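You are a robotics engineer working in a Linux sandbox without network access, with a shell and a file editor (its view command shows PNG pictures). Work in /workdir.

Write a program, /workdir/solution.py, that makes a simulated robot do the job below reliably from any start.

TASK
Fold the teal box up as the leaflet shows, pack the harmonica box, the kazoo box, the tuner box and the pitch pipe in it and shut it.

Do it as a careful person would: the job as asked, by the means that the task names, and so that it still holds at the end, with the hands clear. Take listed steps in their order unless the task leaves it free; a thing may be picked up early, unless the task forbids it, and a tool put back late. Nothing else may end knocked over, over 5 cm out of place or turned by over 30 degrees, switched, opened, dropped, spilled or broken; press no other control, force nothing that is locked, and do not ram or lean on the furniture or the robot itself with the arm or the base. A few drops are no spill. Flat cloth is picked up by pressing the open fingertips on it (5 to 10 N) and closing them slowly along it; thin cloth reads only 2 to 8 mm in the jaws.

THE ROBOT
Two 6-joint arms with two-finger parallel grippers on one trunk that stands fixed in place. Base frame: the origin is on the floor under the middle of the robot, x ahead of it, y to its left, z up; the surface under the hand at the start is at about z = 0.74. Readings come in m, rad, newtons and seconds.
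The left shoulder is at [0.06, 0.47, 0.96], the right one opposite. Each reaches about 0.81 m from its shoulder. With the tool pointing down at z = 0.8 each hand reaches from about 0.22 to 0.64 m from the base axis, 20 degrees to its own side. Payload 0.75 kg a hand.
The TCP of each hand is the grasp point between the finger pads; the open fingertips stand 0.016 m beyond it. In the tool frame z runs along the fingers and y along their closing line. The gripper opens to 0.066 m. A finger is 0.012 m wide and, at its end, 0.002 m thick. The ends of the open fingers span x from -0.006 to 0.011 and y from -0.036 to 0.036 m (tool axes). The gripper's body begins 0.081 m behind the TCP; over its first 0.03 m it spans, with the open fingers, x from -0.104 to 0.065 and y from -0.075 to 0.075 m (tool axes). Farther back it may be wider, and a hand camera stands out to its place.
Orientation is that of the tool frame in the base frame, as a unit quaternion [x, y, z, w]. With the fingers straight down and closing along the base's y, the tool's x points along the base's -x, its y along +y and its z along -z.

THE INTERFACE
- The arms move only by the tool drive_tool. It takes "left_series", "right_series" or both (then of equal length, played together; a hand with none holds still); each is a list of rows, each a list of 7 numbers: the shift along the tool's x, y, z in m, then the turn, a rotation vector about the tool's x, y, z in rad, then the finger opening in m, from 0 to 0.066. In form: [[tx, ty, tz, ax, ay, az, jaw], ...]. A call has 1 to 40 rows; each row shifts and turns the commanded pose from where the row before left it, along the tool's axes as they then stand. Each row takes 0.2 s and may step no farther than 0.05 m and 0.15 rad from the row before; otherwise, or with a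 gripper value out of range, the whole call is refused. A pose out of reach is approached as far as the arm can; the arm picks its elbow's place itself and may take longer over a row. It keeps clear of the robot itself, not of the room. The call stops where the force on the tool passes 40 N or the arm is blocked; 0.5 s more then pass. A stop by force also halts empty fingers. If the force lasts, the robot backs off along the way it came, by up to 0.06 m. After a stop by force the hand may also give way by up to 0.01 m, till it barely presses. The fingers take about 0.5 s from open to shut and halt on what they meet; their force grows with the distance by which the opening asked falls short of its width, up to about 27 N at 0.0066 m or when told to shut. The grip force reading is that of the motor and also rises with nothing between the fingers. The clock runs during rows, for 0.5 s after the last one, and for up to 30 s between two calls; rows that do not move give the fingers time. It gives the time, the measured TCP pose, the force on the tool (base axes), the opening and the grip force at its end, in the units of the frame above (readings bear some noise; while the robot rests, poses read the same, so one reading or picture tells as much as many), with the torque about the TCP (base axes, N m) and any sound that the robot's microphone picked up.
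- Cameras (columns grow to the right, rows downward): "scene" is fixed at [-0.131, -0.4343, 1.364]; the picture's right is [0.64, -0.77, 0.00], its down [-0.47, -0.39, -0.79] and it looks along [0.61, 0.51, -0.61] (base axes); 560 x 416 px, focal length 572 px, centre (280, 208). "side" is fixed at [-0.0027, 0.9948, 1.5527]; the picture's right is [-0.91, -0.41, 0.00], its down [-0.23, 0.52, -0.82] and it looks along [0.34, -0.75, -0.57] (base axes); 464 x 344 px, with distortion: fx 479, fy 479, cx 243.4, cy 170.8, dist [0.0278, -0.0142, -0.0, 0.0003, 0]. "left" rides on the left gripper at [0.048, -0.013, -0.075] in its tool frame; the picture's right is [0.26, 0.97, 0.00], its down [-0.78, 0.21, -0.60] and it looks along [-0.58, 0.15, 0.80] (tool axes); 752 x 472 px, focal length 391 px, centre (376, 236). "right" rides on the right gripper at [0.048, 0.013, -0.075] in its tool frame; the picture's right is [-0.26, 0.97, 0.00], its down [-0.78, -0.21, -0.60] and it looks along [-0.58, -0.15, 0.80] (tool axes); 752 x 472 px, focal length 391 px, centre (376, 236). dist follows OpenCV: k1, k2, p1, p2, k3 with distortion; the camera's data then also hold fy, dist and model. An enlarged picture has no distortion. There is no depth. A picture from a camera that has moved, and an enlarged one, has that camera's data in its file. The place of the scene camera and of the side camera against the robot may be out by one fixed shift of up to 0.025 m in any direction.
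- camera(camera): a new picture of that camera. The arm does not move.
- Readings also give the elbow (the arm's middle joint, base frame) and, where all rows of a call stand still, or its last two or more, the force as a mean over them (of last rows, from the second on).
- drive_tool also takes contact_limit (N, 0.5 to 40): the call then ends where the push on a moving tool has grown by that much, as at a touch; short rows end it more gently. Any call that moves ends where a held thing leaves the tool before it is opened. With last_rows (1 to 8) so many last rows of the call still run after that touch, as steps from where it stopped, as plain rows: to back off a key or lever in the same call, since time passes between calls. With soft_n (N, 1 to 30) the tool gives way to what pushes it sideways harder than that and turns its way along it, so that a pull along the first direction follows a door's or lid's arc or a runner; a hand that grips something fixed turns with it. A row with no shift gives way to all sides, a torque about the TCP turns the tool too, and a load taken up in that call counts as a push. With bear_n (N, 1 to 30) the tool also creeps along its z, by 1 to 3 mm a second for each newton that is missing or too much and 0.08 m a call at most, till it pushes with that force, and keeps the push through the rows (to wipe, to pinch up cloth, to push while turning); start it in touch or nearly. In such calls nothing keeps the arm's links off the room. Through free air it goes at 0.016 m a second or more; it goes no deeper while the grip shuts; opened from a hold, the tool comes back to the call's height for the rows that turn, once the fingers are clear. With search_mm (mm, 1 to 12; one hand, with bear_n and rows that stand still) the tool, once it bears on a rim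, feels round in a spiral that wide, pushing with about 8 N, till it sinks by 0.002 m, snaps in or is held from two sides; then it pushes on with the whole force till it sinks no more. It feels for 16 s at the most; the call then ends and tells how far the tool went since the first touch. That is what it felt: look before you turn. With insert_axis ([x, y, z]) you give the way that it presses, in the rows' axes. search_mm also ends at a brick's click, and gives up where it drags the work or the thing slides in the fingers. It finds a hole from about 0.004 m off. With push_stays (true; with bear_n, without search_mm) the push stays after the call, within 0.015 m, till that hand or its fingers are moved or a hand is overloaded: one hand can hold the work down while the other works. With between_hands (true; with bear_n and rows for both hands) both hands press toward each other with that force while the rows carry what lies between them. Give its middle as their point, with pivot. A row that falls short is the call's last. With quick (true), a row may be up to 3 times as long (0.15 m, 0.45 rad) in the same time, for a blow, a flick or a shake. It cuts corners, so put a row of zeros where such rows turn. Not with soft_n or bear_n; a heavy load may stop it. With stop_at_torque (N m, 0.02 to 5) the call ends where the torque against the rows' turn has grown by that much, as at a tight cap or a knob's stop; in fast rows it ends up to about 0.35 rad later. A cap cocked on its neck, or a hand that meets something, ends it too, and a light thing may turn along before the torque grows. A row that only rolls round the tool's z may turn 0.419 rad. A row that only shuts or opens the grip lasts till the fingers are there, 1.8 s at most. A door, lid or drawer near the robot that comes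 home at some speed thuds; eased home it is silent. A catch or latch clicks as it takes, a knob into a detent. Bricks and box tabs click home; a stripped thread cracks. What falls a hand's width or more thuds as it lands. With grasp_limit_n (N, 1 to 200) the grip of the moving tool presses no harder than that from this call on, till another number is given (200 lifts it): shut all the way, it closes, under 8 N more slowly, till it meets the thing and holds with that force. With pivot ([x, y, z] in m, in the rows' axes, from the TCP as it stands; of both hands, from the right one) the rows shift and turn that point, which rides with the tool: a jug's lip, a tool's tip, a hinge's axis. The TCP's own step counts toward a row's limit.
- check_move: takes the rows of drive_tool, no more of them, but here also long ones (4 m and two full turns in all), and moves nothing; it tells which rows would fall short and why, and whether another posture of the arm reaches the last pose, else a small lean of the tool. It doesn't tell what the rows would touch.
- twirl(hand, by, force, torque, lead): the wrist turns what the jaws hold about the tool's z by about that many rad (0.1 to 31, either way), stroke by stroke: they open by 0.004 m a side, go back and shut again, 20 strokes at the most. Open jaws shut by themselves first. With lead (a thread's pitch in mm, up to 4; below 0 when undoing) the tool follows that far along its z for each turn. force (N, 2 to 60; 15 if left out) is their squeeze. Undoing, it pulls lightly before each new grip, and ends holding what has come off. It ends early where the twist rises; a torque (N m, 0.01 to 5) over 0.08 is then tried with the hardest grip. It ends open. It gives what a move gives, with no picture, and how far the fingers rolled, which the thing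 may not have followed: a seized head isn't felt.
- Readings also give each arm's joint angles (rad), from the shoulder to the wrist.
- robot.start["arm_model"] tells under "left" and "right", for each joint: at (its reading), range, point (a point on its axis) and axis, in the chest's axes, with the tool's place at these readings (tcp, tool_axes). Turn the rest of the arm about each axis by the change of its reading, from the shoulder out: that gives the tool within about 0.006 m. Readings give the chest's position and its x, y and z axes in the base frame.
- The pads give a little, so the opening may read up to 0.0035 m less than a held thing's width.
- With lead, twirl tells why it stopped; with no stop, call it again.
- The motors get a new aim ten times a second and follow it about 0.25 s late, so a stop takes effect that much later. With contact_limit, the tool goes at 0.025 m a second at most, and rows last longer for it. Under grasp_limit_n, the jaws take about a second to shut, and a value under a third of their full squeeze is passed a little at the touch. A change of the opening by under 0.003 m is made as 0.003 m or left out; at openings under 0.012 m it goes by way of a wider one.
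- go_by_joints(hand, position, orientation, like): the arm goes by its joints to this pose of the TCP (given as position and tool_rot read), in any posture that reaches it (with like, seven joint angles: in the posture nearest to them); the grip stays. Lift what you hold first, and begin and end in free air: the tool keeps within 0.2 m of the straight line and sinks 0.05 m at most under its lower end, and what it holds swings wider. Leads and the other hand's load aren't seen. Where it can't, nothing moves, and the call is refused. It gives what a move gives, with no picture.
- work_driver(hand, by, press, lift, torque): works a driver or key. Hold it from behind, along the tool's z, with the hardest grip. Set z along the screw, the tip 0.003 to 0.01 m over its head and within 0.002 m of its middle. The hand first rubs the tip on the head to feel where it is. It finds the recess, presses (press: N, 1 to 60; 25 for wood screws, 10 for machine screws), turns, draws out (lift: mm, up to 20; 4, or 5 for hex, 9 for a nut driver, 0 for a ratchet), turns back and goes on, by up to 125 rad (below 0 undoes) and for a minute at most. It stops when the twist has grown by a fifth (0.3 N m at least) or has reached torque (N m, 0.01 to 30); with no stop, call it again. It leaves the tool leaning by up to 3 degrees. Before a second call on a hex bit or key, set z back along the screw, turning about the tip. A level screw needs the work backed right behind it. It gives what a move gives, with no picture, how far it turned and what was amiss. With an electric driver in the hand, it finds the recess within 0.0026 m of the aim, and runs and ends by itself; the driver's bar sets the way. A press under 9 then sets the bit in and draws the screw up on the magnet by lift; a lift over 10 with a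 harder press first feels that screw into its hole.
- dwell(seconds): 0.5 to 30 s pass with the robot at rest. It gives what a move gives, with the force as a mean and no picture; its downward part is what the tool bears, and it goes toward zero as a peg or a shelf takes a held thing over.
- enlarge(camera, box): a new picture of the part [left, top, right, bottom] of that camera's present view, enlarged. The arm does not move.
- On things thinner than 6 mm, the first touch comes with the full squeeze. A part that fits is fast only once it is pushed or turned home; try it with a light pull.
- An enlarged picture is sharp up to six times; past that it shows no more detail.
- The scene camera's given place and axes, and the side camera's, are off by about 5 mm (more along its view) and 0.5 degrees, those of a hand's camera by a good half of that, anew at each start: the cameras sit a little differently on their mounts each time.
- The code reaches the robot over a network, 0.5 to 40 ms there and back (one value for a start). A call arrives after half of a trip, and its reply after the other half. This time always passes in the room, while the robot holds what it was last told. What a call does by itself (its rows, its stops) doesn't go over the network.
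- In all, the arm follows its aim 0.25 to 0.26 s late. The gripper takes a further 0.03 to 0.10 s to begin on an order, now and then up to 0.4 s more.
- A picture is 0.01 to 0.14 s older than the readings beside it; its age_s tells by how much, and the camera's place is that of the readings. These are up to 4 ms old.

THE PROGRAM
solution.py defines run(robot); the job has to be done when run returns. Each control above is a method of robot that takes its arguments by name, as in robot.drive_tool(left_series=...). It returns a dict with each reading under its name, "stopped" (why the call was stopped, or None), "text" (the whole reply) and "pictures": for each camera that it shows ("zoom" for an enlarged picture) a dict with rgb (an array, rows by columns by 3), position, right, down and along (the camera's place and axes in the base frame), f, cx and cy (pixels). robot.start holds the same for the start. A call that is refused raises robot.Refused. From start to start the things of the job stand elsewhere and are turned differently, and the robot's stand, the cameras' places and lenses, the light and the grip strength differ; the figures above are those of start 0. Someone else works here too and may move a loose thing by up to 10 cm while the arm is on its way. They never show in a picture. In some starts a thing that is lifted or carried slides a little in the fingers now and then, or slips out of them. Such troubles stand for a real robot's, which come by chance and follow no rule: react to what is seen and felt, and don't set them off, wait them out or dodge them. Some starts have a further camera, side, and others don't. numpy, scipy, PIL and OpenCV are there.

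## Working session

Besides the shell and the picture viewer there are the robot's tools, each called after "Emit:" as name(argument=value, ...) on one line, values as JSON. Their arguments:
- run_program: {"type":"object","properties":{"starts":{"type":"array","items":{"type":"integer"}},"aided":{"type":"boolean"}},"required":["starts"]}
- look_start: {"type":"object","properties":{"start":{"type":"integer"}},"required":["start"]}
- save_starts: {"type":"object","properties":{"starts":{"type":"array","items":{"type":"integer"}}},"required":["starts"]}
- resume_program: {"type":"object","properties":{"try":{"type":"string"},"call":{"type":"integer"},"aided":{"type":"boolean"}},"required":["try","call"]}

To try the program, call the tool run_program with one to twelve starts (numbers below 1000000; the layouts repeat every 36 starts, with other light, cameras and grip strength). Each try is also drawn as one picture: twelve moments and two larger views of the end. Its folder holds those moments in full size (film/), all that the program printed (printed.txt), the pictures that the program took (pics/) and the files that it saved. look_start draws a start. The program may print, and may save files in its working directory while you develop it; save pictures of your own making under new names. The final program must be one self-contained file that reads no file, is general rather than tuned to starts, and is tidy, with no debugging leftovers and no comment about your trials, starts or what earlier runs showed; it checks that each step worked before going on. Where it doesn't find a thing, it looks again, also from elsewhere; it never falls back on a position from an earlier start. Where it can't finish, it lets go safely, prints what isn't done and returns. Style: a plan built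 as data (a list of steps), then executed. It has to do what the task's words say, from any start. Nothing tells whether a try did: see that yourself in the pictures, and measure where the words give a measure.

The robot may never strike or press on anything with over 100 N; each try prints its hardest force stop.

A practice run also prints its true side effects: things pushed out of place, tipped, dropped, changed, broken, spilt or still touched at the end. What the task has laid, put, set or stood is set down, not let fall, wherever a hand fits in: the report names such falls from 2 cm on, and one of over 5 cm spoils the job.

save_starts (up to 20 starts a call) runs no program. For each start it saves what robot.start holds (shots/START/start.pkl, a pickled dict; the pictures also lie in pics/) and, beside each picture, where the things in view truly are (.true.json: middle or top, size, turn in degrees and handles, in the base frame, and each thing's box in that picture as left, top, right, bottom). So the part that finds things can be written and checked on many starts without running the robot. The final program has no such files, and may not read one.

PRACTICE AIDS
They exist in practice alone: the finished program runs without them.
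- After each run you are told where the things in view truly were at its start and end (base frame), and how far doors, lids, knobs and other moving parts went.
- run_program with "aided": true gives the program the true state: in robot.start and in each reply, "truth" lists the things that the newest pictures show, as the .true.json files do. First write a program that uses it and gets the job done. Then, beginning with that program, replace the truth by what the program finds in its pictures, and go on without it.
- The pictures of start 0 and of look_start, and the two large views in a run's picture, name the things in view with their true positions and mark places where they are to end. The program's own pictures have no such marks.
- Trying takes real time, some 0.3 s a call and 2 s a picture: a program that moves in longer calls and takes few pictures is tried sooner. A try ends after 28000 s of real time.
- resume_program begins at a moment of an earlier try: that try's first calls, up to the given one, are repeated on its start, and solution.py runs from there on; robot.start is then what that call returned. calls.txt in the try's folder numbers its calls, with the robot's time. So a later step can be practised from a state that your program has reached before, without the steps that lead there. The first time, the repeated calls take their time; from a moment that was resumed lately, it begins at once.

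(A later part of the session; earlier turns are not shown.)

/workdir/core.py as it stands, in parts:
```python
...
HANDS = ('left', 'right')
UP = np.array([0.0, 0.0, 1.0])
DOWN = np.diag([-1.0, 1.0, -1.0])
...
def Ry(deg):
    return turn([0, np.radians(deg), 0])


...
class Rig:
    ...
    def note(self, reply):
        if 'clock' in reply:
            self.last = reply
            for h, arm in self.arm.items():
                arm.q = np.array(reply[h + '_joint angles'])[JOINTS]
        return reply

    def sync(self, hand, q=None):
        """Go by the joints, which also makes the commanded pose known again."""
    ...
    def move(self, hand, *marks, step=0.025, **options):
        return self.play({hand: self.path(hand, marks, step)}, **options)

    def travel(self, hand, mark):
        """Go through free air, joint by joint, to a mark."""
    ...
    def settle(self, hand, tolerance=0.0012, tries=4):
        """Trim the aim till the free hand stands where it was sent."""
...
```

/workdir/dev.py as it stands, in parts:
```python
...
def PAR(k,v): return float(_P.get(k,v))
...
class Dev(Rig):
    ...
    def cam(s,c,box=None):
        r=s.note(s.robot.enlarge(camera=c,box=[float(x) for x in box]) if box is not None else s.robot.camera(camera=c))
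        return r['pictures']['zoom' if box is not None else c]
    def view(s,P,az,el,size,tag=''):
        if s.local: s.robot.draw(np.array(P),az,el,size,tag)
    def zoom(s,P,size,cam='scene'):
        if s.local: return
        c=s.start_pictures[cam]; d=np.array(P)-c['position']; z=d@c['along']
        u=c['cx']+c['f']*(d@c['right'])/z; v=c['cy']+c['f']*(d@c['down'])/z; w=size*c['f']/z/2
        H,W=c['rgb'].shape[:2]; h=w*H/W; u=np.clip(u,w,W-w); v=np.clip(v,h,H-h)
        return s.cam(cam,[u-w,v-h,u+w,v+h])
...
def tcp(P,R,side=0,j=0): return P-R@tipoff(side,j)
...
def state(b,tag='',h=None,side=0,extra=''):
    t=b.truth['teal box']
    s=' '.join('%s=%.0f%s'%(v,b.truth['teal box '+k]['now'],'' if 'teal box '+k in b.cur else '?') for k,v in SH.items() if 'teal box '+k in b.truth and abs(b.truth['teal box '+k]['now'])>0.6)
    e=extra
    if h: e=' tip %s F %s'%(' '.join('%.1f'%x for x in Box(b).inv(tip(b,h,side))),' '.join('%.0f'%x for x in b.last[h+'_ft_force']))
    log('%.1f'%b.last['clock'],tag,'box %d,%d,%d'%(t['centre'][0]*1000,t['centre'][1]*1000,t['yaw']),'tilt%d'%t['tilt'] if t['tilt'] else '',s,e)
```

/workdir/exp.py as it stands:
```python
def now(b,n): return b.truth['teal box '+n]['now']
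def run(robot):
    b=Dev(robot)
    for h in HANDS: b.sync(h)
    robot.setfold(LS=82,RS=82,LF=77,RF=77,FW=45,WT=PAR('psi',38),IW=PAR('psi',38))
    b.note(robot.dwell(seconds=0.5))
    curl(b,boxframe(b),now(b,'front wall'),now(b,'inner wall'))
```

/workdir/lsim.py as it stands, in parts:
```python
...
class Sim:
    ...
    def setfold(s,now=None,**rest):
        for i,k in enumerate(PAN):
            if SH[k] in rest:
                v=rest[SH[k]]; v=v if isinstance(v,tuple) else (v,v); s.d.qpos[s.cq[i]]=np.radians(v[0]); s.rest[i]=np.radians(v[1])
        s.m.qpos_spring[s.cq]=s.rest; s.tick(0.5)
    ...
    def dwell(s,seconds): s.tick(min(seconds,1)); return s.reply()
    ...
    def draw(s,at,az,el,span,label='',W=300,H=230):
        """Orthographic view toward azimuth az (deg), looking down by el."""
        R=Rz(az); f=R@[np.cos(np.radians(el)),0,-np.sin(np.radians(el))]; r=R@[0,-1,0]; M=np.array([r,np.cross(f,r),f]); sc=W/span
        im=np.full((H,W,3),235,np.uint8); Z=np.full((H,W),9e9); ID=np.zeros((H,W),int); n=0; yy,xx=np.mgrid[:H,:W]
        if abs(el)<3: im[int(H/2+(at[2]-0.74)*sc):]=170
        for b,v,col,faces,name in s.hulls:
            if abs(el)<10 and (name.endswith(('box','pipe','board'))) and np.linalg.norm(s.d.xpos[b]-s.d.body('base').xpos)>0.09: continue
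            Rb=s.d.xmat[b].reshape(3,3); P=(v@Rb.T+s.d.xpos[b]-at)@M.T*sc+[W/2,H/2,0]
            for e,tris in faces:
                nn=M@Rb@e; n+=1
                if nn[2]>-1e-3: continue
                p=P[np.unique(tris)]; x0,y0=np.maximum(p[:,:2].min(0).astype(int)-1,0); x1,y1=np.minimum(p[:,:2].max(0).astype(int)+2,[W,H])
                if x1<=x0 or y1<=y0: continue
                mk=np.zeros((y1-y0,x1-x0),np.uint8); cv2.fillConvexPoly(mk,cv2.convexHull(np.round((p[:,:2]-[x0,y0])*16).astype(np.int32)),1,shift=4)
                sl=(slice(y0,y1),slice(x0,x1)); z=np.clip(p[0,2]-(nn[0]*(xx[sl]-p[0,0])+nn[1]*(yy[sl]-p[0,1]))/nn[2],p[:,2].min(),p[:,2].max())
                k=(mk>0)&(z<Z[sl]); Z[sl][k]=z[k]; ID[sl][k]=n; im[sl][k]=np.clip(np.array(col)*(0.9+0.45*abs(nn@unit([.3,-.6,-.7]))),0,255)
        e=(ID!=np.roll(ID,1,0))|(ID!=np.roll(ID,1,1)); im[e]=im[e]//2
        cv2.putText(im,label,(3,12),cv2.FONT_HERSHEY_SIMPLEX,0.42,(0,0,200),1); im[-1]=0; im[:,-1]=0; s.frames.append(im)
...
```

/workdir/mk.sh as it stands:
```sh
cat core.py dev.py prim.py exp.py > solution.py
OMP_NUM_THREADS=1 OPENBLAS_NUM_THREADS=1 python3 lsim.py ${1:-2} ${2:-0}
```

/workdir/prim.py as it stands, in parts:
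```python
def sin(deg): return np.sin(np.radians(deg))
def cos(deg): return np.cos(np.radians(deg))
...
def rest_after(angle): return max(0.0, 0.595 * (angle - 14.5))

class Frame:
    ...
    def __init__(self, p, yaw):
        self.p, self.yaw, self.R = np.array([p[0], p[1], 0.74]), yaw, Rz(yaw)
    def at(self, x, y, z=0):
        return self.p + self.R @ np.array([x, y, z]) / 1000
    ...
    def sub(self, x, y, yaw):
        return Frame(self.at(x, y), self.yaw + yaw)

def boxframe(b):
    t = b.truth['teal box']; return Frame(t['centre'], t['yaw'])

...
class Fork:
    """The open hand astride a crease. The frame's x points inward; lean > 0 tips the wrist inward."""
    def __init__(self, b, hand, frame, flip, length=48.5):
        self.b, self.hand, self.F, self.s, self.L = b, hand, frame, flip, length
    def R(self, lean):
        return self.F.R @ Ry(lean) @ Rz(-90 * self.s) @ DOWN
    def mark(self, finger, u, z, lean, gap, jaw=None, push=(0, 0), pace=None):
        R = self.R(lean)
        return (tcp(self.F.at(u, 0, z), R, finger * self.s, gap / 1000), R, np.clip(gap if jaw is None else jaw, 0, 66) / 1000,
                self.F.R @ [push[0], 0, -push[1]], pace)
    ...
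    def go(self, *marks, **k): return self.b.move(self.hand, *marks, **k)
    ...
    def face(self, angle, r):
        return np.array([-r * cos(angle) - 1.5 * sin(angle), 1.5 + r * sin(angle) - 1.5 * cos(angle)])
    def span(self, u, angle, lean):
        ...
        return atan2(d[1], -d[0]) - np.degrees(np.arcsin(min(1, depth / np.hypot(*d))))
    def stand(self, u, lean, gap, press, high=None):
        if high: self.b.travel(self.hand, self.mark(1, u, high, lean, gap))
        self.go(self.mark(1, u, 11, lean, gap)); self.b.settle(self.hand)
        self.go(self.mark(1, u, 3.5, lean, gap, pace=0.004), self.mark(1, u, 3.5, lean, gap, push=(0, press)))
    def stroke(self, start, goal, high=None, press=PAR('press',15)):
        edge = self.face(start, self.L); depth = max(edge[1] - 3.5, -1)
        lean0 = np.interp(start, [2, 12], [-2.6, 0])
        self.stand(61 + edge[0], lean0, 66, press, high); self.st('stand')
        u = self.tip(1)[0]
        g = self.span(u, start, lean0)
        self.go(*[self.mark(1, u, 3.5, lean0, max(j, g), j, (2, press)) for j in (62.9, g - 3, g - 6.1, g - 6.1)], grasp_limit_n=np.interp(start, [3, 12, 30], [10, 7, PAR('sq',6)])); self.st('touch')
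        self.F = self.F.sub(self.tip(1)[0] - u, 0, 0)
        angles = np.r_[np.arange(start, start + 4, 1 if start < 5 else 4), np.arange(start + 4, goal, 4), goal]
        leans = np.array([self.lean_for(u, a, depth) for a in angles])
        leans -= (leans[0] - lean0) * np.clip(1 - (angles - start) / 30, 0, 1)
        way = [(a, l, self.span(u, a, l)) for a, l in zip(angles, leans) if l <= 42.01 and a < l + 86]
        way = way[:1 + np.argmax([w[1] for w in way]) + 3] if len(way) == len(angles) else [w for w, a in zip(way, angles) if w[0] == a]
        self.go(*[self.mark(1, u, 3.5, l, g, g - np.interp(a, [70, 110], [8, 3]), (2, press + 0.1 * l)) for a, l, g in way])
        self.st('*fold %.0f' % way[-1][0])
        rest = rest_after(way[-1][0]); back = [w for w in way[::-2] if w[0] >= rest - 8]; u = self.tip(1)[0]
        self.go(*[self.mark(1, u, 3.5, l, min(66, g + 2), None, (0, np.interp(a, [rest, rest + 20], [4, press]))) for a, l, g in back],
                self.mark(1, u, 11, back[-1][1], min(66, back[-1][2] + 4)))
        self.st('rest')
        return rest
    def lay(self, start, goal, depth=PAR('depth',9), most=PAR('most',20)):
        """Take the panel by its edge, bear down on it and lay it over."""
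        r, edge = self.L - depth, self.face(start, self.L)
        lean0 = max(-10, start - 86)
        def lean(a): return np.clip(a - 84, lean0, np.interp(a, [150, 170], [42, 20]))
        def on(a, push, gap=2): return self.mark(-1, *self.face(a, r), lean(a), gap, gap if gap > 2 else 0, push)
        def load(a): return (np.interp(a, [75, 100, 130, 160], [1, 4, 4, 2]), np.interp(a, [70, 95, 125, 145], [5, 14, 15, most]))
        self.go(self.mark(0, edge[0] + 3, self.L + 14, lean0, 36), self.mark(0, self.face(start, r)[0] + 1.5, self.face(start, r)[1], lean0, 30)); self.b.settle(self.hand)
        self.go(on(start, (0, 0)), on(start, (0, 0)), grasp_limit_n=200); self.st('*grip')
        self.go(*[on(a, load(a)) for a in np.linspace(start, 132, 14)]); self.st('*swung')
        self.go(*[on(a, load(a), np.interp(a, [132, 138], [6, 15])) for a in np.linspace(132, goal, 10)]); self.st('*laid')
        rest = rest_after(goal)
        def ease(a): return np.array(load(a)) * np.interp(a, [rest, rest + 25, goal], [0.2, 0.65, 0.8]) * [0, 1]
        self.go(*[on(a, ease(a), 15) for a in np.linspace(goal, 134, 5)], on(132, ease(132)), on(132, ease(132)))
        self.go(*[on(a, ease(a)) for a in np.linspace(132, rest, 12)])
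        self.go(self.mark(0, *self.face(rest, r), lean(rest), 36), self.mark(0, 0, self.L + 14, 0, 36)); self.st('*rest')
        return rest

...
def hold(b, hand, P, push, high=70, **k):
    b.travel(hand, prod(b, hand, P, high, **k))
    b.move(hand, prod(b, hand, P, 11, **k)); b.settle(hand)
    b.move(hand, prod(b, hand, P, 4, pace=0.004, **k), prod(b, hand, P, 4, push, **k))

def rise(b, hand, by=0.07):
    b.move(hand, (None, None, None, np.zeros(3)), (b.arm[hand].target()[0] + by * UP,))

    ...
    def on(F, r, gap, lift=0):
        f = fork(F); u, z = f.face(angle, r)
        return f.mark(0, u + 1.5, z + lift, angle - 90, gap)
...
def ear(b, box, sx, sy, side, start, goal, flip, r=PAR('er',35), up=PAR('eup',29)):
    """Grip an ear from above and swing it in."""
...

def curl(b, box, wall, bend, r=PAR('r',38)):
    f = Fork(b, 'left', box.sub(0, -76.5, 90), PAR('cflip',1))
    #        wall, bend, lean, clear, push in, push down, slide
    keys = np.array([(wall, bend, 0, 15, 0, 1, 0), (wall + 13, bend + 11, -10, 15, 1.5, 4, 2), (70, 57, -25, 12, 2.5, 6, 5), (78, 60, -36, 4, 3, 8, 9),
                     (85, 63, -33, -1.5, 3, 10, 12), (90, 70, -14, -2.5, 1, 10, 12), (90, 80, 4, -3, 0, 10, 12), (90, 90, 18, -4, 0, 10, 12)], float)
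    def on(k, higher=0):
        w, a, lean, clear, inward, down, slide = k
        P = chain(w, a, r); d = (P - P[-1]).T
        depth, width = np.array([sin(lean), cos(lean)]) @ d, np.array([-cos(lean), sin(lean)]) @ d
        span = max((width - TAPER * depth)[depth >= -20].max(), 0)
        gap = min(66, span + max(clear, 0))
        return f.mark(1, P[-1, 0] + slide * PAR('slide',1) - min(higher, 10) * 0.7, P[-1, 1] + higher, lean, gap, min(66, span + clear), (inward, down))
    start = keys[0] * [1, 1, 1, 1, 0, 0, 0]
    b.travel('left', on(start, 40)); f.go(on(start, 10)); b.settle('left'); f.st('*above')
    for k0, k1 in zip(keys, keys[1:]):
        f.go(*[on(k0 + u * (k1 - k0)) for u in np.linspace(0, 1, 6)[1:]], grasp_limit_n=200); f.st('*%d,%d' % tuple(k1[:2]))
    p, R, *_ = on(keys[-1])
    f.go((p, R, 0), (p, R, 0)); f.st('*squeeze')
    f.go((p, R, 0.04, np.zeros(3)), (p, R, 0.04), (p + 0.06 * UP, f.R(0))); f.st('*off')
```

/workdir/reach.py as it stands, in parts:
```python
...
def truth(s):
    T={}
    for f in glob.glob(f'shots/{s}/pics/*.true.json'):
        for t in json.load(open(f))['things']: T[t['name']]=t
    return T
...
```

View /workdir/tmp/l.png

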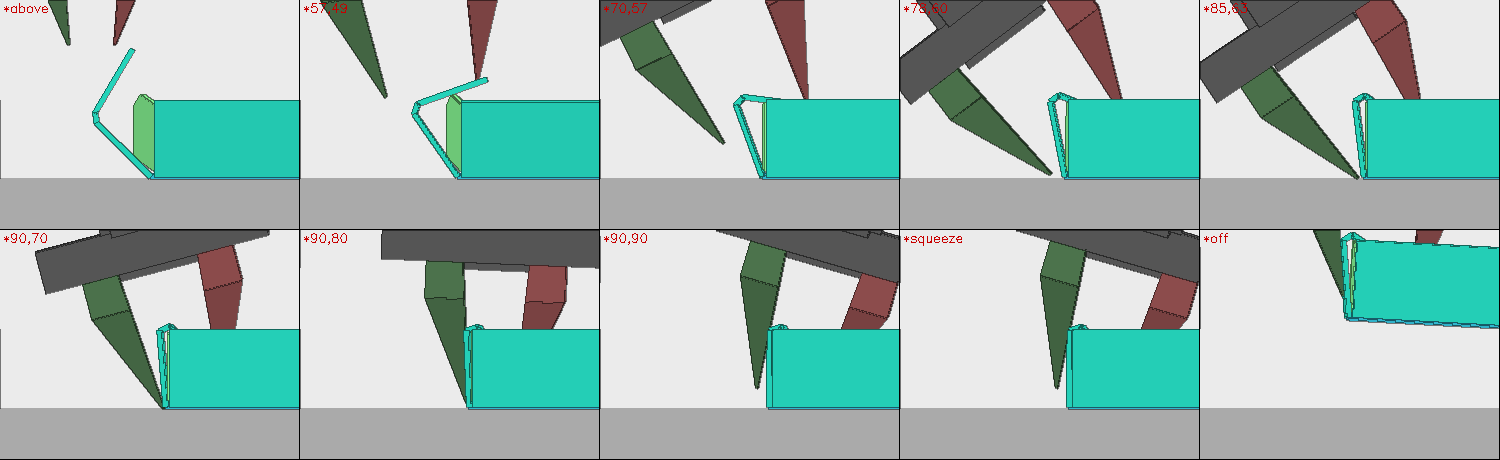

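```bash
cd /workdir && python3 - <<'E'
s=open('lsim.py').read()
s=s.replace("            Rb=s.d.xmat[b].reshape(3,3); P=(v@Rb.T","            if any(k in name for k in getattr(s,'hide',())): continue\n            Rb=s.d.xmat[b].reshape(3,3); P=(v@Rb.T")
open('lsim.py','w').write(s)
s=open('prim.py').read()
a=s.index("    keys = np.array([(wall, bend, 0"); b=s.index("    def on(k, higher=0):")
s=s[:a]+'''    keys = np.array([(wall, bend, 0, 25, 0, 1, 0), (wall + 13, bend + 11, 0, 15, 1.5, 4, 1), (70, 57, 0, 10, 2.5, 6, 3), (78, 60, 0, 3, 3, 8, 6),
                     (85, 63, 3, 0, 3, 10, 8), (90, 70, 12, -2, 1, 10, 8), (90, 80, 21, -3, 0, 10, 8), (90, 90, 28, -4, 0, 10, 8)], float)
'''+s[b:]
s=s.replace("r=PAR('r',38)","r=PAR('r',33)").replace("[depth >= -20]","[depth >= min(-1, 200 - 10 * w - 20 * a + 1500)]")
s=s.replace("[depth >= min(-1, 200 - 10 * w - 20 * a + 1500)]","[depth >= (-60 if w < 80 else -1)]")
open('prim.py','w').write(s)
E
sed -i "s/    b.note(robot.dwell(seconds=0.5))/    b.note(robot.dwell(seconds=0.5)); robot.hide=('side','back ear')/" exp.py && BOX="(0.375,0.18,0)" CFG="mut=0.45 mucc=0.45" sh mk.sh | cut -c1-170
```

```text
6.6 *above box 374,180,0  LS=81 RS=81 FW=44 LF=78 RF=78 WT=38 IW=38 out -70.3,81.3 in -26.0,81.3 gap 44.3 grip 0.0 F 2,2,9
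8.1 *57,49 box 375,180,0  LS=84 RS=84 FW=56 LF=85 RF=85 WT=56 IW=54 out -40.2,57.0 in 6.9,57.4 gap 47.1 grip 0.0 F -14,-10,0
9.6 *70,57 box 375,180,0  LS=90 RS=90 FW=73 LF=89 RF=89 WT=61 IW=59 out -24.0,46.3 in 22.9,46.8 gap 46.9 grip 0.0 F -11,-8,8
11.2 *78,60 box 374,179,0  LS=88 RS=88 FW=84 LF=89 RF=89 WT=66 IW=62 out -4.5,30.4 in 38.4,31.5 gap 42.9 grip 0.1 F -11,-8,4
12.7 *85,63 box 374,181,0  LS=87 RS=87 FW=88 LF=91 RF=91 WT=64 IW=68 out -0.4,29.1 in 38.9,27.2 gap 39.3 grip 12.8 F -14,-9,7
14.2 *90,70 box 374,183,0  LS=88 RS=88 FW=90 LF=93 RF=93 WT=70 IW=74 out -0.7,29.0 in 34.2,21.5 gap 35.7 grip 14.5 F -13,-9,9
15.7 *90,80 box 374,183,0  LS=88 RS=88 FW=88 LF=90 RF=90 WT=74 IW=86 out -5.9,29.3 in 23.4,18.0 gap 31.4 grip 22.0 F -9,-7,16
17.2 *90,90 box 374,183,0  LS=88 RS=88 FW=88 LF=90 RF=90 WT=75 IW=94 out -8.0,30.0 in 17.8,16.2 gap 29.2 grip 22.0 F -2,-1,23
18.7 *squeeze box 374,183,0  LS=88 RS=88 FW=89 LF=90 RF=90 WT=75 IW=95 out -7.9,29.9 in 17.5,16.3 gap 28.8 grip 22.0 F -2,-1,23
21.0 *off box 376,172,0 tilt12 LS=88 RS=88 FW=80 BW=3 LF=89 RF=89 WT=55 IW=67 LID=7 FL=2 out -6.2,78.6 in 36.1,78.7 gap 42.3 grip 9.4 F 11,9,6
sim 21s real 4s
```

View /workdir/tmp/l.png

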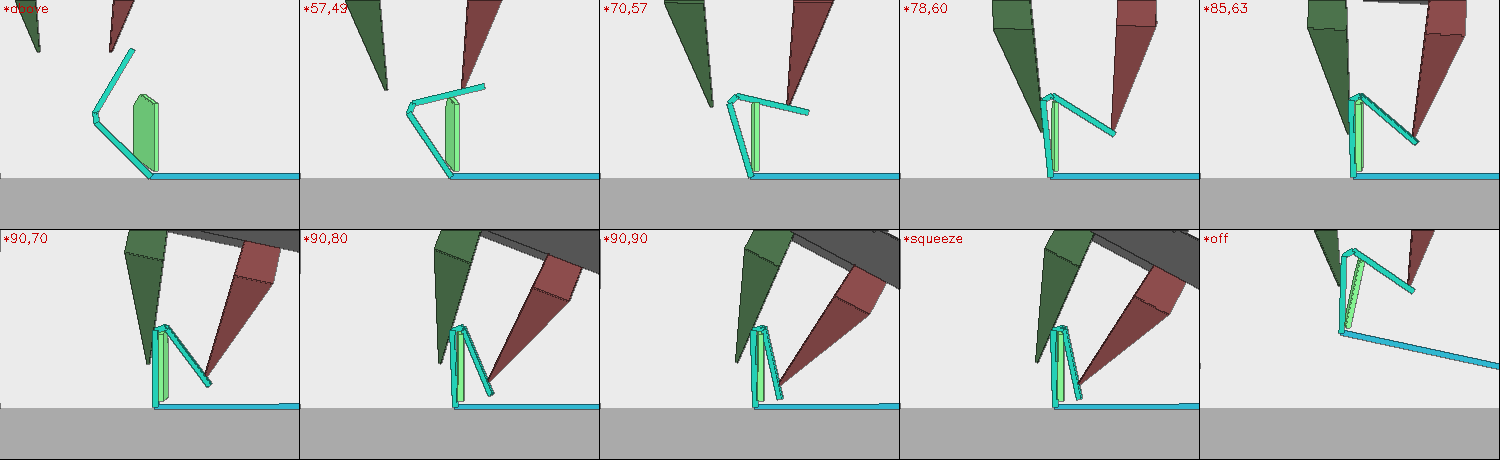

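```bash
cd /workdir && python3 - <<'E'
s=open('prim.py').read()
s=s.replace('''    def __init__(self, b, hand, frame, flip, length=48.5):
        self.b, self.hand, self.F, self.s, self.L = b, hand, frame, flip, length
''','''    def __init__(self, b, hand, frame, flip, length=48.5, strip=0):
        self.b, self.hand, self.F, self.s, self.L, self.strip = b, hand, frame, flip, length, strip
    def rest(self, angle): return 2 * rest_after(angle / 2) if self.strip else rest_after(angle)
''')
s=s.replace('''        return np.array([-r * cos(angle) - 1.5 * sin(angle), 1.5 + r * sin(angle) - 1.5 * cos(angle)])''','''        r = r - self.strip
        return np.array([-self.strip * cos(angle / 2) - r * cos(angle) - 1.5 * sin(angle),
                         1.5 + self.strip * sin(angle / 2) + r * sin(angle) - 1.5 * cos(angle)])''')
s=s.replace("rest = rest_after(way[-1][0])","rest = self.rest(way[-1][0])").replace("        rest = rest_after(goal)\n        def ease","        rest = self.rest(goal)\n        def ease")
a=s.index("    keys = np.array([(wall, bend, 0"); b=s.index("    def on(k, higher=0):")
s=s[:a]+'''    keys = np.array([(wall, bend, 0, 25, 0, 1, 0), (wall + 13, bend + 11, 0, 15, 1.5, 4, 1), (70, 57, 0, 10, 2.5, 6, 2), (78, 60, 0, 3, 3, 8, 3),
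                     (85, 63, 0, 0, 3, 10, 4), (90, 70, 5, -2, 1, 12, 4), (90, 80, 9, -3, 0, 15, 4), (90, 90, 12, -4, 0, 18, 4)], float)
'''+s[b:]
s=s.replace("r=PAR('r',33)","r=PAR('r',35)")
s=s.replace("f.go((p, R, 0.04, np.zeros(3)), (p, R, 0.04), (p + 0.06 * UP, f.R(0)))","f.go((p, R, 0.066, np.zeros(3)), (p, R, 0.066), (p + 0.06 * UP, f.R(0)))")
s+='''
def prebend(b, now, goal=PAR('pre', 160)):
    A = lambda: Fork(b, 'left', boxframe(b).sub(0, -124.6, 90), 1, 53.7, 6.9)
    both = lambda: now(b, 'wall top') + now(b, 'inner wall')
    A().stroke(0, 40, high=80)
    for k in range(7):
        A().stroke(both(), 125)
        if both() > 50: break
    A().lay(both(), goal); rise(b, 'left', 0.03)

def lift_front(b, box, x=-30):
    """The right fingertips take the front wall up while the left hand holds the floor down."""
    hold(b, 'left', box.at(x, 30), 18, high=90)
    F = box.sub(x, -76.5, 90)
    def on(a, r, push=0, z=0):
        R = F.R @ Ry(-40) @ DOWN
        P = F.at(-r * cos(a) - 1.5 * sin(a), 0, max(1, 1.5 + r * sin(a) - 1.5 * cos(a)) + z)
        return tcp(P, R), R, 0, F.R @ np.array(push if push else (0, 0, 0), float)
    b.travel('right', on(0, 75, z=60)); b.move('right', on(0, 70, z=6)); b.settle('right')
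    b.move('right', on(0, 66), on(0, 52), on(0, 48, (4, 0, 0))); state(b, 'wedge', 'right')
    for part in np.split(np.linspace(0, 94, 24), 4):
        b.move('right', *[on(a, np.interp(a, [0, 30, 60], [48, 42, 40]), (np.interp(a, [0, 30, 90], [4, 5, 11]), 0, np.interp(a, [0, 15, 45, 90], [2, 4, 5, 0]))) for a in part]); state(b, 'up %d' % part[-1], 'right')
        b.view(F.at(0, 0, 40), F.yaw + 90, 0, 0.19)
    b.move('right', *[on(a, 40) for a in np.linspace(94, 30, 8)], on(20, 70), on(20, 70, z=60)); rise(b, 'left', 0.1); state(b, 'front up')
'''
open('prim.py','w').write(s)
E
cat > exp.py <<'E'
PARK={'right':([0.33,-0.2,0.93],DOWN,0.0),'left':([0.40,0.25,0.93],DOWN,0.066)}
def now(b,n): return b.truth['teal box '+n]['now']
def run(robot):
    b=Dev(robot)
    for h in HANDS: b.sync(h)
    if b.local:
        robot.setfold(LS=82,RS=82,LF=77,RF=77); robot.hide=('side','back ear'); b.note(robot.dwell(seconds=0.5))
    else:
        b.cam('side')
        hold(b,'right',boxframe(b).at(-70,-165),10)
        ear(b,boxframe(b),1,-1,now(b,'right side'),now(b,'right front ear'),155,1)
        b.travel('left',PARK['left']); rise(b,'right')
    b.travel('right',PARK['right'])
    if not b.local: b.cam('side')
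    state(b,'EARS')
    prebend(b,now); state(b,'PREBENT')
    lift_front(b,boxframe(b))
    b.travel('right',PARK['right']); state(b,'FRONT')
    curl(b,boxframe(b),now(b,'front wall'),(now(b,'inner wall')+now(b,'wall top'))/2)
E
BOX="(0.375,0.18,0)" CFG="mut=0.45 mucc=0.45" sh mk.sh | cut -c1-170 | grep -v -E ' (stand|touch) box'; grep -n -E ' (25[5-9]|26[0-2])\.[0-9] s' runs/027_start2/calls.txt
```

```text
3.5 EARS box 374,180,0  LS=82 RS=82 LF=77 RF=77 
13.5 *fold 40 box 374,177,0  LS=82 RS=82 LF=77 RF=77 WT=19 IW=23 out -41.6,33.0 in 7.4,3.6 gap 57.2 grip 10.0 F -6,-6,29
16.4 rest box 374,180,0  LS=82 RS=82 LF=77 RF=77 WT=3 IW=5 out -57.8,7.4 in 7.5,9.6 gap 65.3 grip 0.0 F -3,-2,-10
23.5 *fold 55 box 374,181,0  LS=82 RS=82 LF=77 RF=77 WT=26 IW=34 out -33.5,38.8 in 9.4,3.8 gap 55.3 grip 8.6 F -5,-6,30
26.4 rest box 374,181,0  LS=82 RS=82 LF=77 RF=77 WT=7 IW=11 out -54.1,15.3 in 8.6,9.5 gap 63.0 grip 0.0 F -1,-1,-9
33.8 *fold 70 box 374,181,0  LS=82 RS=82 LF=77 RF=77 WT=33 IW=41 out -27.8,37.6 in 10.5,3.9 gap 51.0 grip 6.7 F -4,-3,31
37.1 rest box 374,183,0  LS=82 RS=82 LF=77 RF=77 WT=11 IW=16 out -52.3,14.5 in 10.2,11.0 gap 62.6 grip 0.0 F -2,-2,-10
45.6 *fold 79 box 374,183,0  LS=82 RS=82 LF=77 RF=77 WT=38 IW=47 out -23.3,33.4 in 12.5,3.9 gap 46.5 grip 6.2 F -3,-4,32
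48.9 rest box 374,184,0  LS=82 RS=82 LF=77 RF=77 WT=14 IW=20 out -52.8,16.0 in 10.4,12.3 gap 63.3 grip 0.0 F -2,-2,-10
57.4 *fold 93 box 374,184,0  LS=82 RS=82 LF=77 RF=77 WT=51 IW=49 out -14.5,30.8 in 16.0,3.9 gap 40.7 grip 0.6 F 0,1,34
59.7 rest box 373,187,0  LS=82 RS=82 LF=77 RF=77 WT=21 IW=21 out -48.1,15.5 in 15.6,12.2 gap 63.8 grip 0.0 F -1,-1,-9
69.3 *fold 110 box 373,187,0  LS=82 RS=82 LF=77 RF=77 WT=58 IW=52 out -6.3,26.6 in 20.6,4.0 gap 35.1 grip 0.0 F -3,-2,32
71.8 rest box 373,190,0  LS=82 RS=82 LF=77 RF=77 WT=26 IW=23 out -40.6,13.7 in 20.3,11.1 gap 61.0 grip 0.0 F -1,-1,-9
80.6 *fold 117 box 373,190,0  LS=82 RS=82 LF=77 RF=77 WT=67 IW=51 out 1.4,17.6 in 23.0,3.6 gap 25.7 grip 5.4 F -3,-5,30
83.1 rest box 373,191,0  LS=82 RS=82 LF=77 RF=77 WT=32 IW=24 out -37.0,12.0 in 21.8,9.7 gap 58.8 grip 0.0 F 0,-0,-8
86.5 *grip box 373,189,0  LS=82 RS=82 LF=77 RF=77 WT=33 IW=29 out -28.3,36.0 in -23.5,36.9 gap 4.8 grip 22.0 F 4,3,-2
91.4 *swung box 372,193,0  LS=82 RS=82 LF=77 RF=77 WT=68 IW=68 out 23.1,32.9 in 24.8,31.4 gap 2.3 grip 22.0 F -5,-2,25
93.9 *laid box 369,197,0  LS=81 RS=81 LF=85 RF=85 WT=88 IW=90 out 40.1,11.3 in 52.7,4.0 gap 14.5 grip 0.0 F -3,-4,21
100.6 *rest box 371,190,0  LS=82 RS=82 LF=77 RF=77 WT=45 IW=45 out -17.4,68.0 in 18.6,68.0 gap 36.0 grip 0.0 F -13,-10,-6
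102.0 PREBENT box 371,190,0  LS=82 RS=82 LF=77 RF=77 WT=45 IW=45 
114.8 wedge box 371,193,0  LS=82 RS=82 LF=77 RF=77 WT=52 IW=45  tip -26.5 -134.1 4.4 F -12 -23 14
116.5 up 20 box 372,195,0  LS=82 RS=82 FW=15 LF=77 RF=77 WT=59 IW=47  tip -26.5 -129.9 18.3 F -4 -15 -10
118.2 up 44 box 372,196,0  LS=80 RS=80 FW=52 LF=80 RF=80 WT=52 IW=46  tip -27.2 -107.5 45.8 F -1 -8 -5
119.9 up 69 box 372,196,0  LS=82 RS=82 FW=33 LF=77 RF=77 WT=53 IW=52  tip -33.2 -83.8 68.3 F -7 -12 6
121.6 up 94 box 372,196,0  LS=82 RS=82 FW=23 LF=77 RF=77 WT=45 IW=46  tip -35.4 -64.4 77.4 F -9 -16 9
126.8 front up box 372,196,0  LS=82 RS=82 FW=14 LF=77 RF=77 WT=31 IW=41 
131.1 FRONT box 372,196,0  LS=82 RS=82 FW=14 LF=77 RF=77 WT=31 IW=41 
133.9 *above box 372,196,0  LS=82 RS=82 FW=14 LF=77 RF=77 WT=31 IW=41 out -87.3,63.0 in -61.7,63.0 gap 25.7 grip 0.0 F 3,2,9
135.4 *27,47 box 372,205,0 tilt1 LS=82 RS=82 FW=9 BW=-1 LF=77 RF=77 WT=50 IW=60 out -58.9,50.9 in -25.0,51.4 gap 33.9 grip 0.0 F -15,-10,-1
136.9 *70,57 box 370,232,0  LS=83 RS=83 FW=19 LF=86 RF=86 WT=65 IW=74 out -22.0,39.9 in 26.7,40.8 gap 48.7 grip 0.0 F -13,-9,1
138.4 *78,60 box 370,235,0  LS=83 RS=83 FW=20 LF=90 RF=90 WT=77 IW=78 out -10.0,29.6 in 34.3,30.3 gap 44.3 grip 0.0 F -13,-9,2
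139.9 *85,63 box 369,241,0  LS=83 RS=83 FW=15 LF=89 RF=89 WT=83 IW=80 out 2.3,22.8 in 38.9,23.4 gap 36.6 grip 0.0 F -13,-9,3
141.4 *90,70 box 369,241,0 tilt2 LS=82 RS=82 FW=6 BW=-2 LF=86 RF=86 WT=91 IW=88 LID=-1 out 7.6,13.2 in 37.2,11.3 gap 29.7 grip 0.0 F -10,-9,3
142.9 *90,80 box 369,240,0 tilt7 LS=82 RS=82 FW=7 BW=-3 LF=77 RF=77 WT=91 IW=94 LID=-2 out 12.5,9.2 in 35.8,6.4 gap 23.5 grip 2.0 F -3,-6,11
144.4 *90,90 box 370,234,0 tilt8 LS=82 RS=82 FW=8 BW=-3 LF=77 RF=77 WT=89 IW=96 LID=-2 out 18.1,8.2 in 29.6,6.3 gap 11.7 grip 5.1 F 5,-1,23
145.9 *squeeze box 371,225,1 tilt7 LS=82 RS=82 FW=7 BW=-3 LF=77 RF=77 WT=89 IW=96 LID=-2 out 19.7,6.7 in 19.7,6.7 gap -0.0 grip 22.0 F 5,1,23
148.1 *off box 372,275,1  LS=82 RS=82 FW=14 LF=77 RF=77 WT=47 IW=49 out -25.5,77.4 in 40.4,77.2 gap 66.0 grip 0.0 F -1,-1,-9
sim 148s real 27s
265:265 255.3 s drive_tool
266:266 255.4 s check_move
267:267 257.1 s drive_tool
268:268 257.2 s check_move
269:269 258.9 s drive_tool
270:270 258.9 s check_move
271:271 260.7 s drive_tool
272:272 260.7 s check_move
273:273 261.8 s drive_tool
274:274 261.9 s check_move
275:275 262.6 s drive_tool
276:276 262.6 s check_move
```

View /workdir/tmp/l.png

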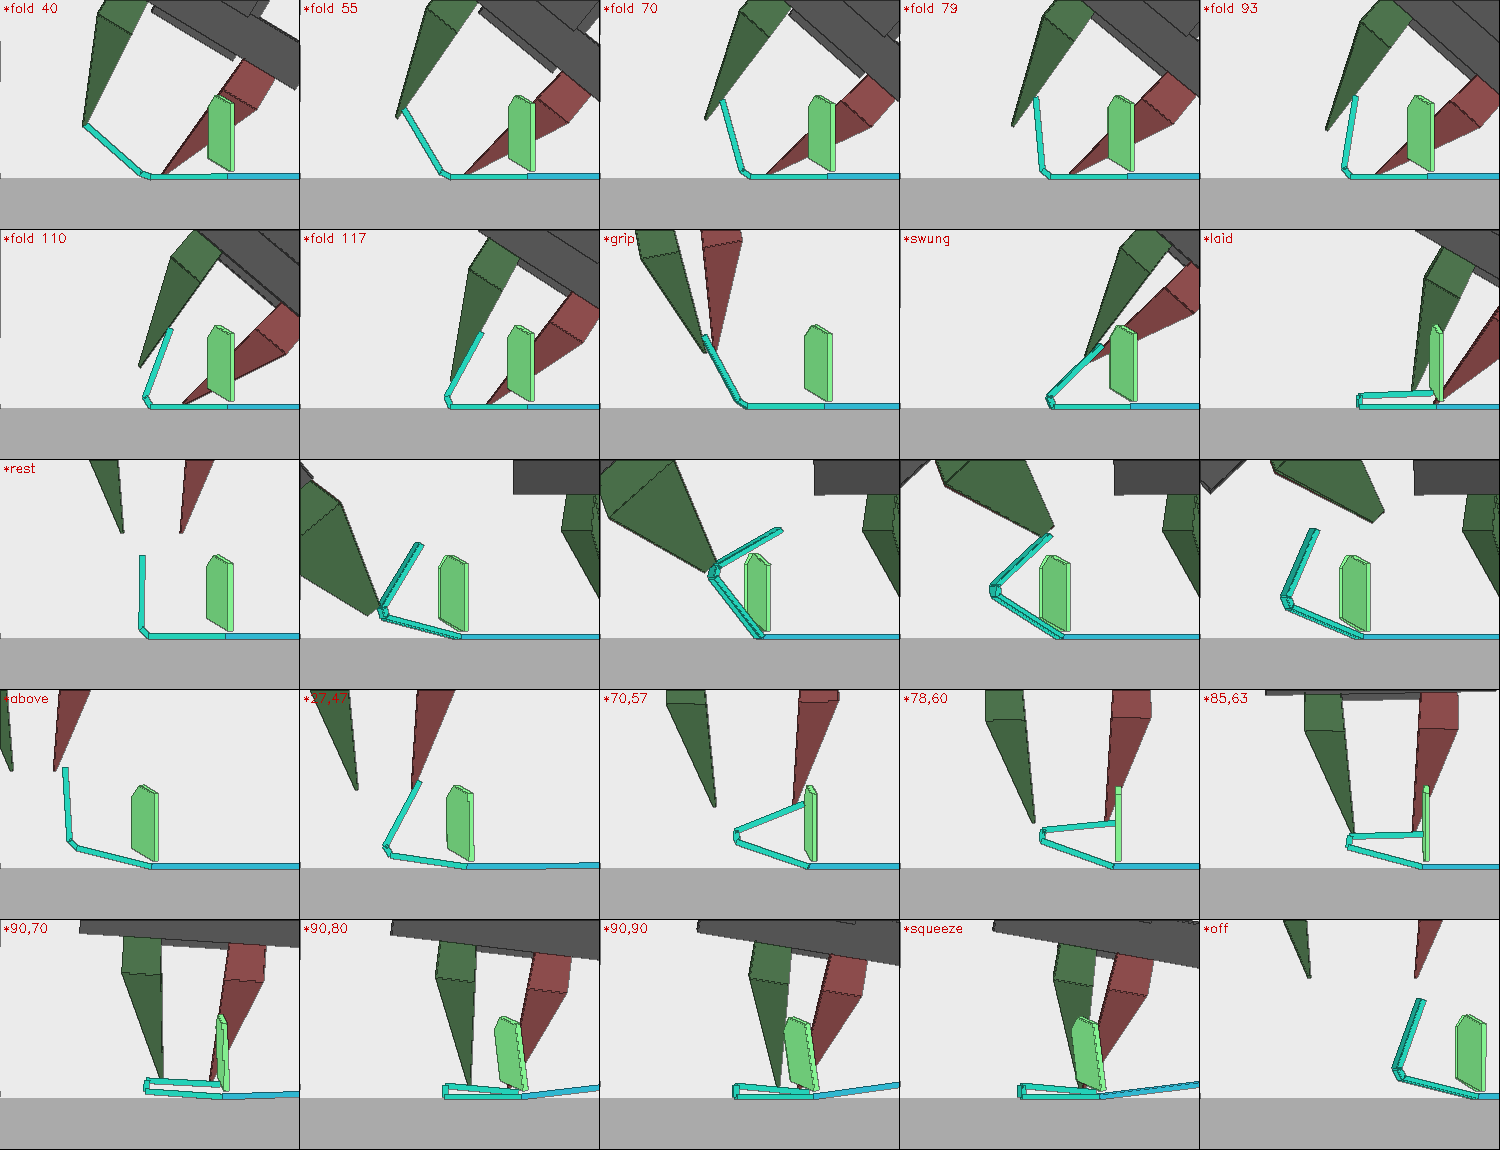

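```bash
cd /workdir && python3 - <<'E'
s=open('prim.py').read()
s=s[:s.index('def lift_front')]
s=s.replace('''    def stand(self, u, lean, gap, press, high=None):
        if high: self.b.travel(self.hand, self.mark(1, u, high, lean, gap))
''','''    def stand(self, u, lean, gap, press, high=None, aside=0):
        if high: self.b.travel(self.hand, self.mark(1, u - aside, high, lean, gap))
        if aside: self.go(self.mark(1, u - aside, 14, lean, gap))
''').replace("def stroke(self, start, goal, high=None, press=PAR('press',15)):","def stroke(self, start, goal, high=None, aside=0, press=PAR('press',15)):").replace("lean0, 66, press, high)","lean0, 66, press, high, aside)")
s=s.replace("A().lay(both(), goal)","A().lay(both(), goal, most=13)")
s+='''def raise_front(b, now):
    A = lambda: Fork(b, 'left', boxframe(b).sub(0, -76.5, 90), 1, 54)
    A().stroke(0, 36, high=80, aside=10)
    for k in range(6):
        A().stroke(now(b, 'front wall'), 92)
        if now(b, 'front wall') > 42: break
    rise(b, 'left', 0.09)
'''
open('prim.py','w').write(s)
E
cat > exp.py <<'E'
def now(b,n): return b.truth['teal box '+n]['now']
def run(robot):
    b=Dev(robot)
    for h in HANDS: b.sync(h)
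    robot.setfold(LS=82,RS=82,LF=77,RF=77,FW=PAR('fw',45),WT=PAR('psi',38),IW=PAR('psi',38))
    b.note(robot.dwell(seconds=0.5)); robot.hide=('side','back ear')
    if PAR('fw',45)==0: raise_front(b,now)
    curl(b,boxframe(b),now(b,'front wall'),now(b,'inner wall'))
E
cat core.py dev.py prim.py exp.py > solution.py
for p in "psi=36 fw=45" "psi=45 fw=45" "psi=41 fw=40"; do for c in "mut=0.45 mucc=0.35" "mut=0.4 mucc=0.6"; do echo "== $p $c"; PAR="$p" BOX="(0.375,0.18,0)" CFG="$c" OMP_NUM_THREADS=1 python3 lsim.py 2 1 | grep -E '78,60|90,70|squeeze|CLICK|STOP' | cut -c1-150; done; done
PAR="psi=40 fw=0" BOX="(0.375,0.18,0)" CFG="mut=0.45" sh mk.sh | grep -E 'fold|rest|squeeze|CLICK|STOP|TOUCH|module' | cut -c1-150
```

```text
== psi=36 fw=45 mut=0.45 mucc=0.35
9.7 *78,60 box 374,180,0  LS=88 RS=88 FW=84 LF=89 RF=89 WT=66 IW=62 out -5.5,32.1 in 37.2,33.0 gap 42.8 grip 0.0 F -10,-8,4
12.8 *90,70 box 375,181,0  LS=88 RS=88 FW=90 LF=93 RF=93 WT=75 IW=71 out -0.3,20.0 in 32.6,17.2 gap 33.0 grip 6.0 F -13,-10,10
TEXT CLICK
17.3 *squeeze box 372,188,0  LS=90 RS=90 FW=91 LF=90 RF=90 WT=91 IW=90 out 3.2,7.5 in 15.6,5.2 gap 12.6 grip 22.0 F -1,0,19
== psi=36 fw=45 mut=0.4 mucc=0.6
9.7 *78,60 box 375,180,0  LS=92 RS=92 FW=73 LF=100 RF=100 WT=58 IW=62 out -16.8,46.1 in 25.5,45.8 gap 42.3 grip 0.0 F -14,-8,17
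12.8 *90,70 box 375,180,0  LS=93 RS=93 FW=76 LF=100 RF=100 WT=41 IW=82 out -11.7,47.6 in 25.6,43.7 gap 37.5 grip 22.0 F -8,-3,39
STOP force 40
STOP force 41
STOP force 45
15.2 *squeeze box 381,167,0  LS=89 RS=89 FW=63 LF=88 RF=88 WT=58 IW=60 out -1.0,51.6 in -1.0,51.6 gap -0.0 grip 22.0 F 1,0,3
STOP force 41
== psi=45 fw=45 mut=0.45 mucc=0.35
9.7 *78,60 box 374,179,0  LS=90 RS=90 FW=82 LF=89 RF=89 WT=65 IW=63 out -7.5,33.7 in 35.4,34.4 gap 42.9 grip 0.0 F -10,-7,6
12.8 *90,70 box 374,185,0  LS=88 RS=88 FW=88 LF=90 RF=90 WT=76 IW=74 out 2.1,16.8 in 34.9,14.3 gap 32.9 grip 5.6 F -13,-10,7
TEXT CLICK
17.3 *squeeze box 372,190,0  LS=90 RS=90 FW=91 LF=90 RF=90 WT=91 IW=90 out 5.1,5.9 in 17.4,3.7 gap 12.5 grip 22.0 F -1,0,18
== psi=45 fw=45 mut=0.4 mucc=0.6
9.7 *78,60 box 375,180,0  LS=91 RS=91 FW=67 LF=103 RF=103 WT=58 IW=61 out -20.8,49.8 in 21.3,49.0 gap 42.1 grip 0.0 F -15,-8,20
STOP force 40
12.5 *90,70 box 375,180,0  LS=92 RS=92 FW=68 LF=89 RF=89 WT=59 IW=60 out -14.5,52.0 in 19.8,48.9 gap 34.5 grip 12.3 F -1,-0,2
STOP force 44
STOP force 42
STOP force 40
15.3 *squeeze box 378,173,1  LS=86 RS=86 FW=40 LF=82 RF=82 WT=59 IW=59 out -12.5,53.8 in -12.6,53.8 gap -0.0 grip 22.0 F 1,1,1
STOP force 43
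== psi=41 fw=40 mut=0.45 mucc=0.35
9.7 *78,60 box 374,182,0  LS=90 RS=90 FW=78 LF=89 RF=89 WT=62 IW=60 out -12.5,42.3 in 31.8,42.2 gap 44.3 grip 0.0 F -5,-2,15
12.8 *90,70 box 374,183,0  LS=89 RS=89 FW=90 LF=92 RF=92 WT=77 IW=72 out 1.3,20.3 in 32.2,17.7 gap 31.0 grip 4.3 F -12,-10,10
TEXT CLICK
17.3 *squeeze box 373,188,0  LS=90 RS=90 FW=91 LF=90 RF=90 WT=91 IW=90 out 2.8,8.2 in 15.2,5.8 gap 12.6 grip 22.0 F -3,-1,19
== psi=41 fw=40 mut=0.4 mucc=0.6
9.7 *78,60 box 375,181,0  LS=91 RS=91 FW=66 LF=103 RF=103 WT=59 IW=60 out -22.9,50.2 in 20.9,49.2 gap 43.8 grip 0.0 F -16,-8,20
STOP force 40
12.4 *90,70 box 375,180,0  LS=91 RS=91 FW=66 LF=89 RF=89 WT=60 IW=59 out -14.4,52.4 in 20.3,49.6 gap 34.9 grip 7.7 F 0,0,2
STOP force 40
STOP force 43
STOP force 42
15.2 *squeeze box 377,187,0 tilt9 LS=82 RS=82 FW=30 BW=-3 LF=77 RF=77 WT=54 IW=55 LID=-2 out -19.5,52.9 in -19.5,52.9 gap -0.0 grip 22.0 F 0,1,1
STOP force 40
12.9 *fold 36 box 375,177,0  LS=82 RS=82 FW=36 LF=77 RF=77 WT=50 IW=40 out -42.0,31.9 in 7.5,3.7 gap 57.0 grip 10.0 F -5,-6,29
15.0 rest box 374,180,0  LS=82 RS=82 FW=13 LF=77 RF=77 WT=40 IW=40 out -57.1,18.5 in 7.6,9.6 gap 65.2 grip 0.0 F -1,-1,-10
22.1 *fold 57 box 374,180,0  LS=80 RS=80 FW=59 LF=82 RF=82 WT=49 IW=40 out -32.4,36.9 in 9.1,4.0 gap 53.0 grip 7.0 F -3,-3,32
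24.6 rest box 374,181,0  LS=82 RS=82 FW=26 LF=77 RF=77 WT=40 IW=40 out -52.3,20.2 in 8.6,9.3 gap 61.9 grip 0.0 F -1,-1,-10
32.0 *fold 74 box 374,181,0  LS=80 RS=80 FW=76 LF=87 RF=87 WT=45 IW=40 out -23.7,33.3 in 13.1,4.0 gap 47.0 grip 0.0 F -2,-1,32
34.9 rest box 374,182,0  LS=82 RS=82 FW=36 LF=77 RF=77 WT=40 IW=40 out -47.8,17.9 in 12.5,11.1 gap 60.7 grip 0.0 F -1,-1,-10
43.8 *fold 92 box 374,182,0  LS=82 RS=82 FW=91 LF=96 RF=96 WT=41 IW=40 out -14.2,30.8 in 17.3,4.0 gap 41.3 grip 6.0 F -2,-1,36
46.9 rest box 373,186,0  LS=81 RS=81 FW=45 LF=78 RF=78 WT=40 IW=40 out -45.9,18.7 in 15.2,12.2 gap 61.4 grip 0.0 F -1,-1,-10
TEXT CLICK
63.0 *squeeze box 371,193,0  LS=90 RS=90 FW=91 LF=90 RF=90 WT=91 IW=90 out 1.8,7.2 in 14.4,4.7 gap 12.8 grip 22.0 F -1,0,20
```

```bash
cd /workdir && cat > exp.py <<'E'
PARK={'right':([0.33,-0.2,0.93],DOWN,0.0),'left':([0.40,0.25,0.93],DOWN,0.066)}
def now(b,n): return b.truth['teal box '+n]['now']
def run(robot):
    b=Dev(robot)
    for h in HANDS: b.sync(h)
    b.cam('side')
    hold(b,'right',boxframe(b).at(-70,-165),10)
    ear(b,boxframe(b),1,-1,now(b,'right side'),now(b,'right front ear'),155,1)
    b.travel('left',PARK['left']); rise(b,'right')
    b.travel('right',PARK['right'])
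    b.cam('side'); b.cam('scene')
    state(b,'EARS')
    prebend(b,now); state(b,'PREBENT')
    raise_front(b,now); state(b,'FRONT')
    curl(b,boxframe(b),now(b,'front wall'),(now(b,'inner wall')+now(b,'wall top'))/2)
    b.travel('left',PARK['left'])
    b.zoom(boxframe(b).at(0,-40,20),0.3,'side'); b.zoom(boxframe(b).at(0,-40,20),0.3,'scene')
E
cat core.py dev.py prim.py exp.py > solution.py
```

```text
(no output)
```

Emit:
resume_program(try="027_start2", call=271, aided=true)

```text
start 2: the program ran to its end; ended at 506 s after 273 calls; force stops 4, the hardest at 47 N; side effects: none; picture: runs/028_start2/film.png
truly, at the start (base frame, m): teal box middle [0.399, 0.106, 0.741], turned 19.0 degrees; harmonica box middle [0.383, -0.19, 0.759], turned -88.0 degrees; teal box inside top [0.398, 0.107, 0.743], turned 19.0 degrees; kazoo box middle [0.456, -0.186, 0.759], turned -85.0 degrees; tuner box middle [0.309, -0.195, 0.759], turned -91.0 degrees; pitch pipe middle [0.533, -0.181, 0.757], turned -86.0 degrees; goods board middle [0.423, -0.188, 0.744], turned -86.0 degrees; teal box left side middle [0.285, 0.066, 0.741], turned to 0.0 degrees (shut 90.0, open 0.0); teal box left front ear middle [0.318, -0.031, 0.741], turned to -0.0 degrees (shut 90.0, open 0.0); teal box left back ear middle [0.252, 0.161, 0.741], turned to 0.0 degrees (shut 90.0, open 0.0); teal box inner wall middle [0.449, -0.041, 0.741], turned to -0.0 degrees (shut 90.0, open 0.0); teal box front wall middle [0.432, 0.01, 0.741], turned to -0.0 degrees (shut 90.0, open 0.0); teal box wall top middle [0.441, -0.016, 0.741], turned to -0.0 degrees (shut 90.0, open 0.0); teal box back wall middle [0.366, 0.201, 0.741], turned to -0.0 degrees (shut 90.0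, open 0.0); teal box left lid wing middle [0.229, 0.258, 0.741], turned to 0.0 degrees (shut 90.0, open 0.0); teal box lid middle [0.334, 0.291, 0.741], turned to 0.0 degrees (shut 90.0, open 0.0)
truly, at the end (base frame, m): teal box middle [0.375, 0.249, 0.748], turned -4.0 degrees; harmonica box middle [0.383, -0.19, 0.759], turned -88.0 degrees; teal box inside top [0.375, 0.251, 0.75], turned -4.0 degrees; kazoo box middle [0.456, -0.186, 0.759], turned -85.0 degrees; tuner box middle [0.309, -0.195, 0.759], turned -91.0 degrees; pitch pipe middle [0.533, -0.181, 0.757], turned -86.0 degrees; teal box right side middle [0.476, 0.24, 0.772], turned to 78.0 degrees (shut 90.0, open 0.0); teal box inner wall middle [0.368, 0.141, 0.788], turned to 5.2 degrees (shut 90.0, open 0.0); teal box right front ear middle [0.443, 0.162, 0.771], turned to 76.9 degrees (shut 90.0, open 0.0); teal box right back ear middle [0.483, 0.34, 0.78], turned to -0.9 degrees (shut 90.0, open 0.0); teal box back wall middle [0.382, 0.349, 0.757], turned to 1.3 degrees (shut 90.0, open 0.0); teal box left side middle [0.274, 0.254, 0.772], turned to 78.9 degrees (shut 90.0, open 0.0); teal box left front ear middle [0.297, 0.172, 0.77], turned to 76.8 degrees (shut 90.0, open 0.0); teal box front wall middle [0.369, 0.151, 0.751], turned to 28.1 degrees (shut 90.0, open 0.0); teal box wall top middle [0.367, 0.13, 0.764], turned to 85.8 degrees (shut 90.0, open 0.0); goods board middle [0.423, -0.188, 0.744], turned -86.0 degrees
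truly, parts that move: teal box left side turns from 90 (shut) to 0 (open) degrees: 0 at the start, 0 to 88.7 on the way, 78.9 at the end; teal box left front ear turns from 90 (shut) to 0 (open) degrees: -0 at the start, -0 to 121.8 on the way, 76.8 at the end; teal box left back ear turns from 90 (shut) to 0 (open) degrees: 0 at the start, -8 to 0 on the way, -7.8 at the end; teal box inner wall turns from 90 (shut) to 0 (open) degrees: -0 at the start, -1.4 to 17.9 on the way, 5.2 at the end; teal box front wall turns from 90 (shut) to 0 (open) degrees: -0 at the start, -3.5 to 94 on the way, 28.1 at the end; teal box wall top turns from 90 (shut) to 0 (open) degrees: -0 at the start, -0.2 to 157 on the way, 85.8 at the end; teal box back wall turns from 90 (shut) to 0 (open) degrees: -0 at the start, -0.7 to 1.3 on the way, 1.3 at the end; teal box left lid wing turns from 90 (shut) to 0 (open) degrees: 0 at the start, 0 to 0.2 on the way, 0.2 at the end
```

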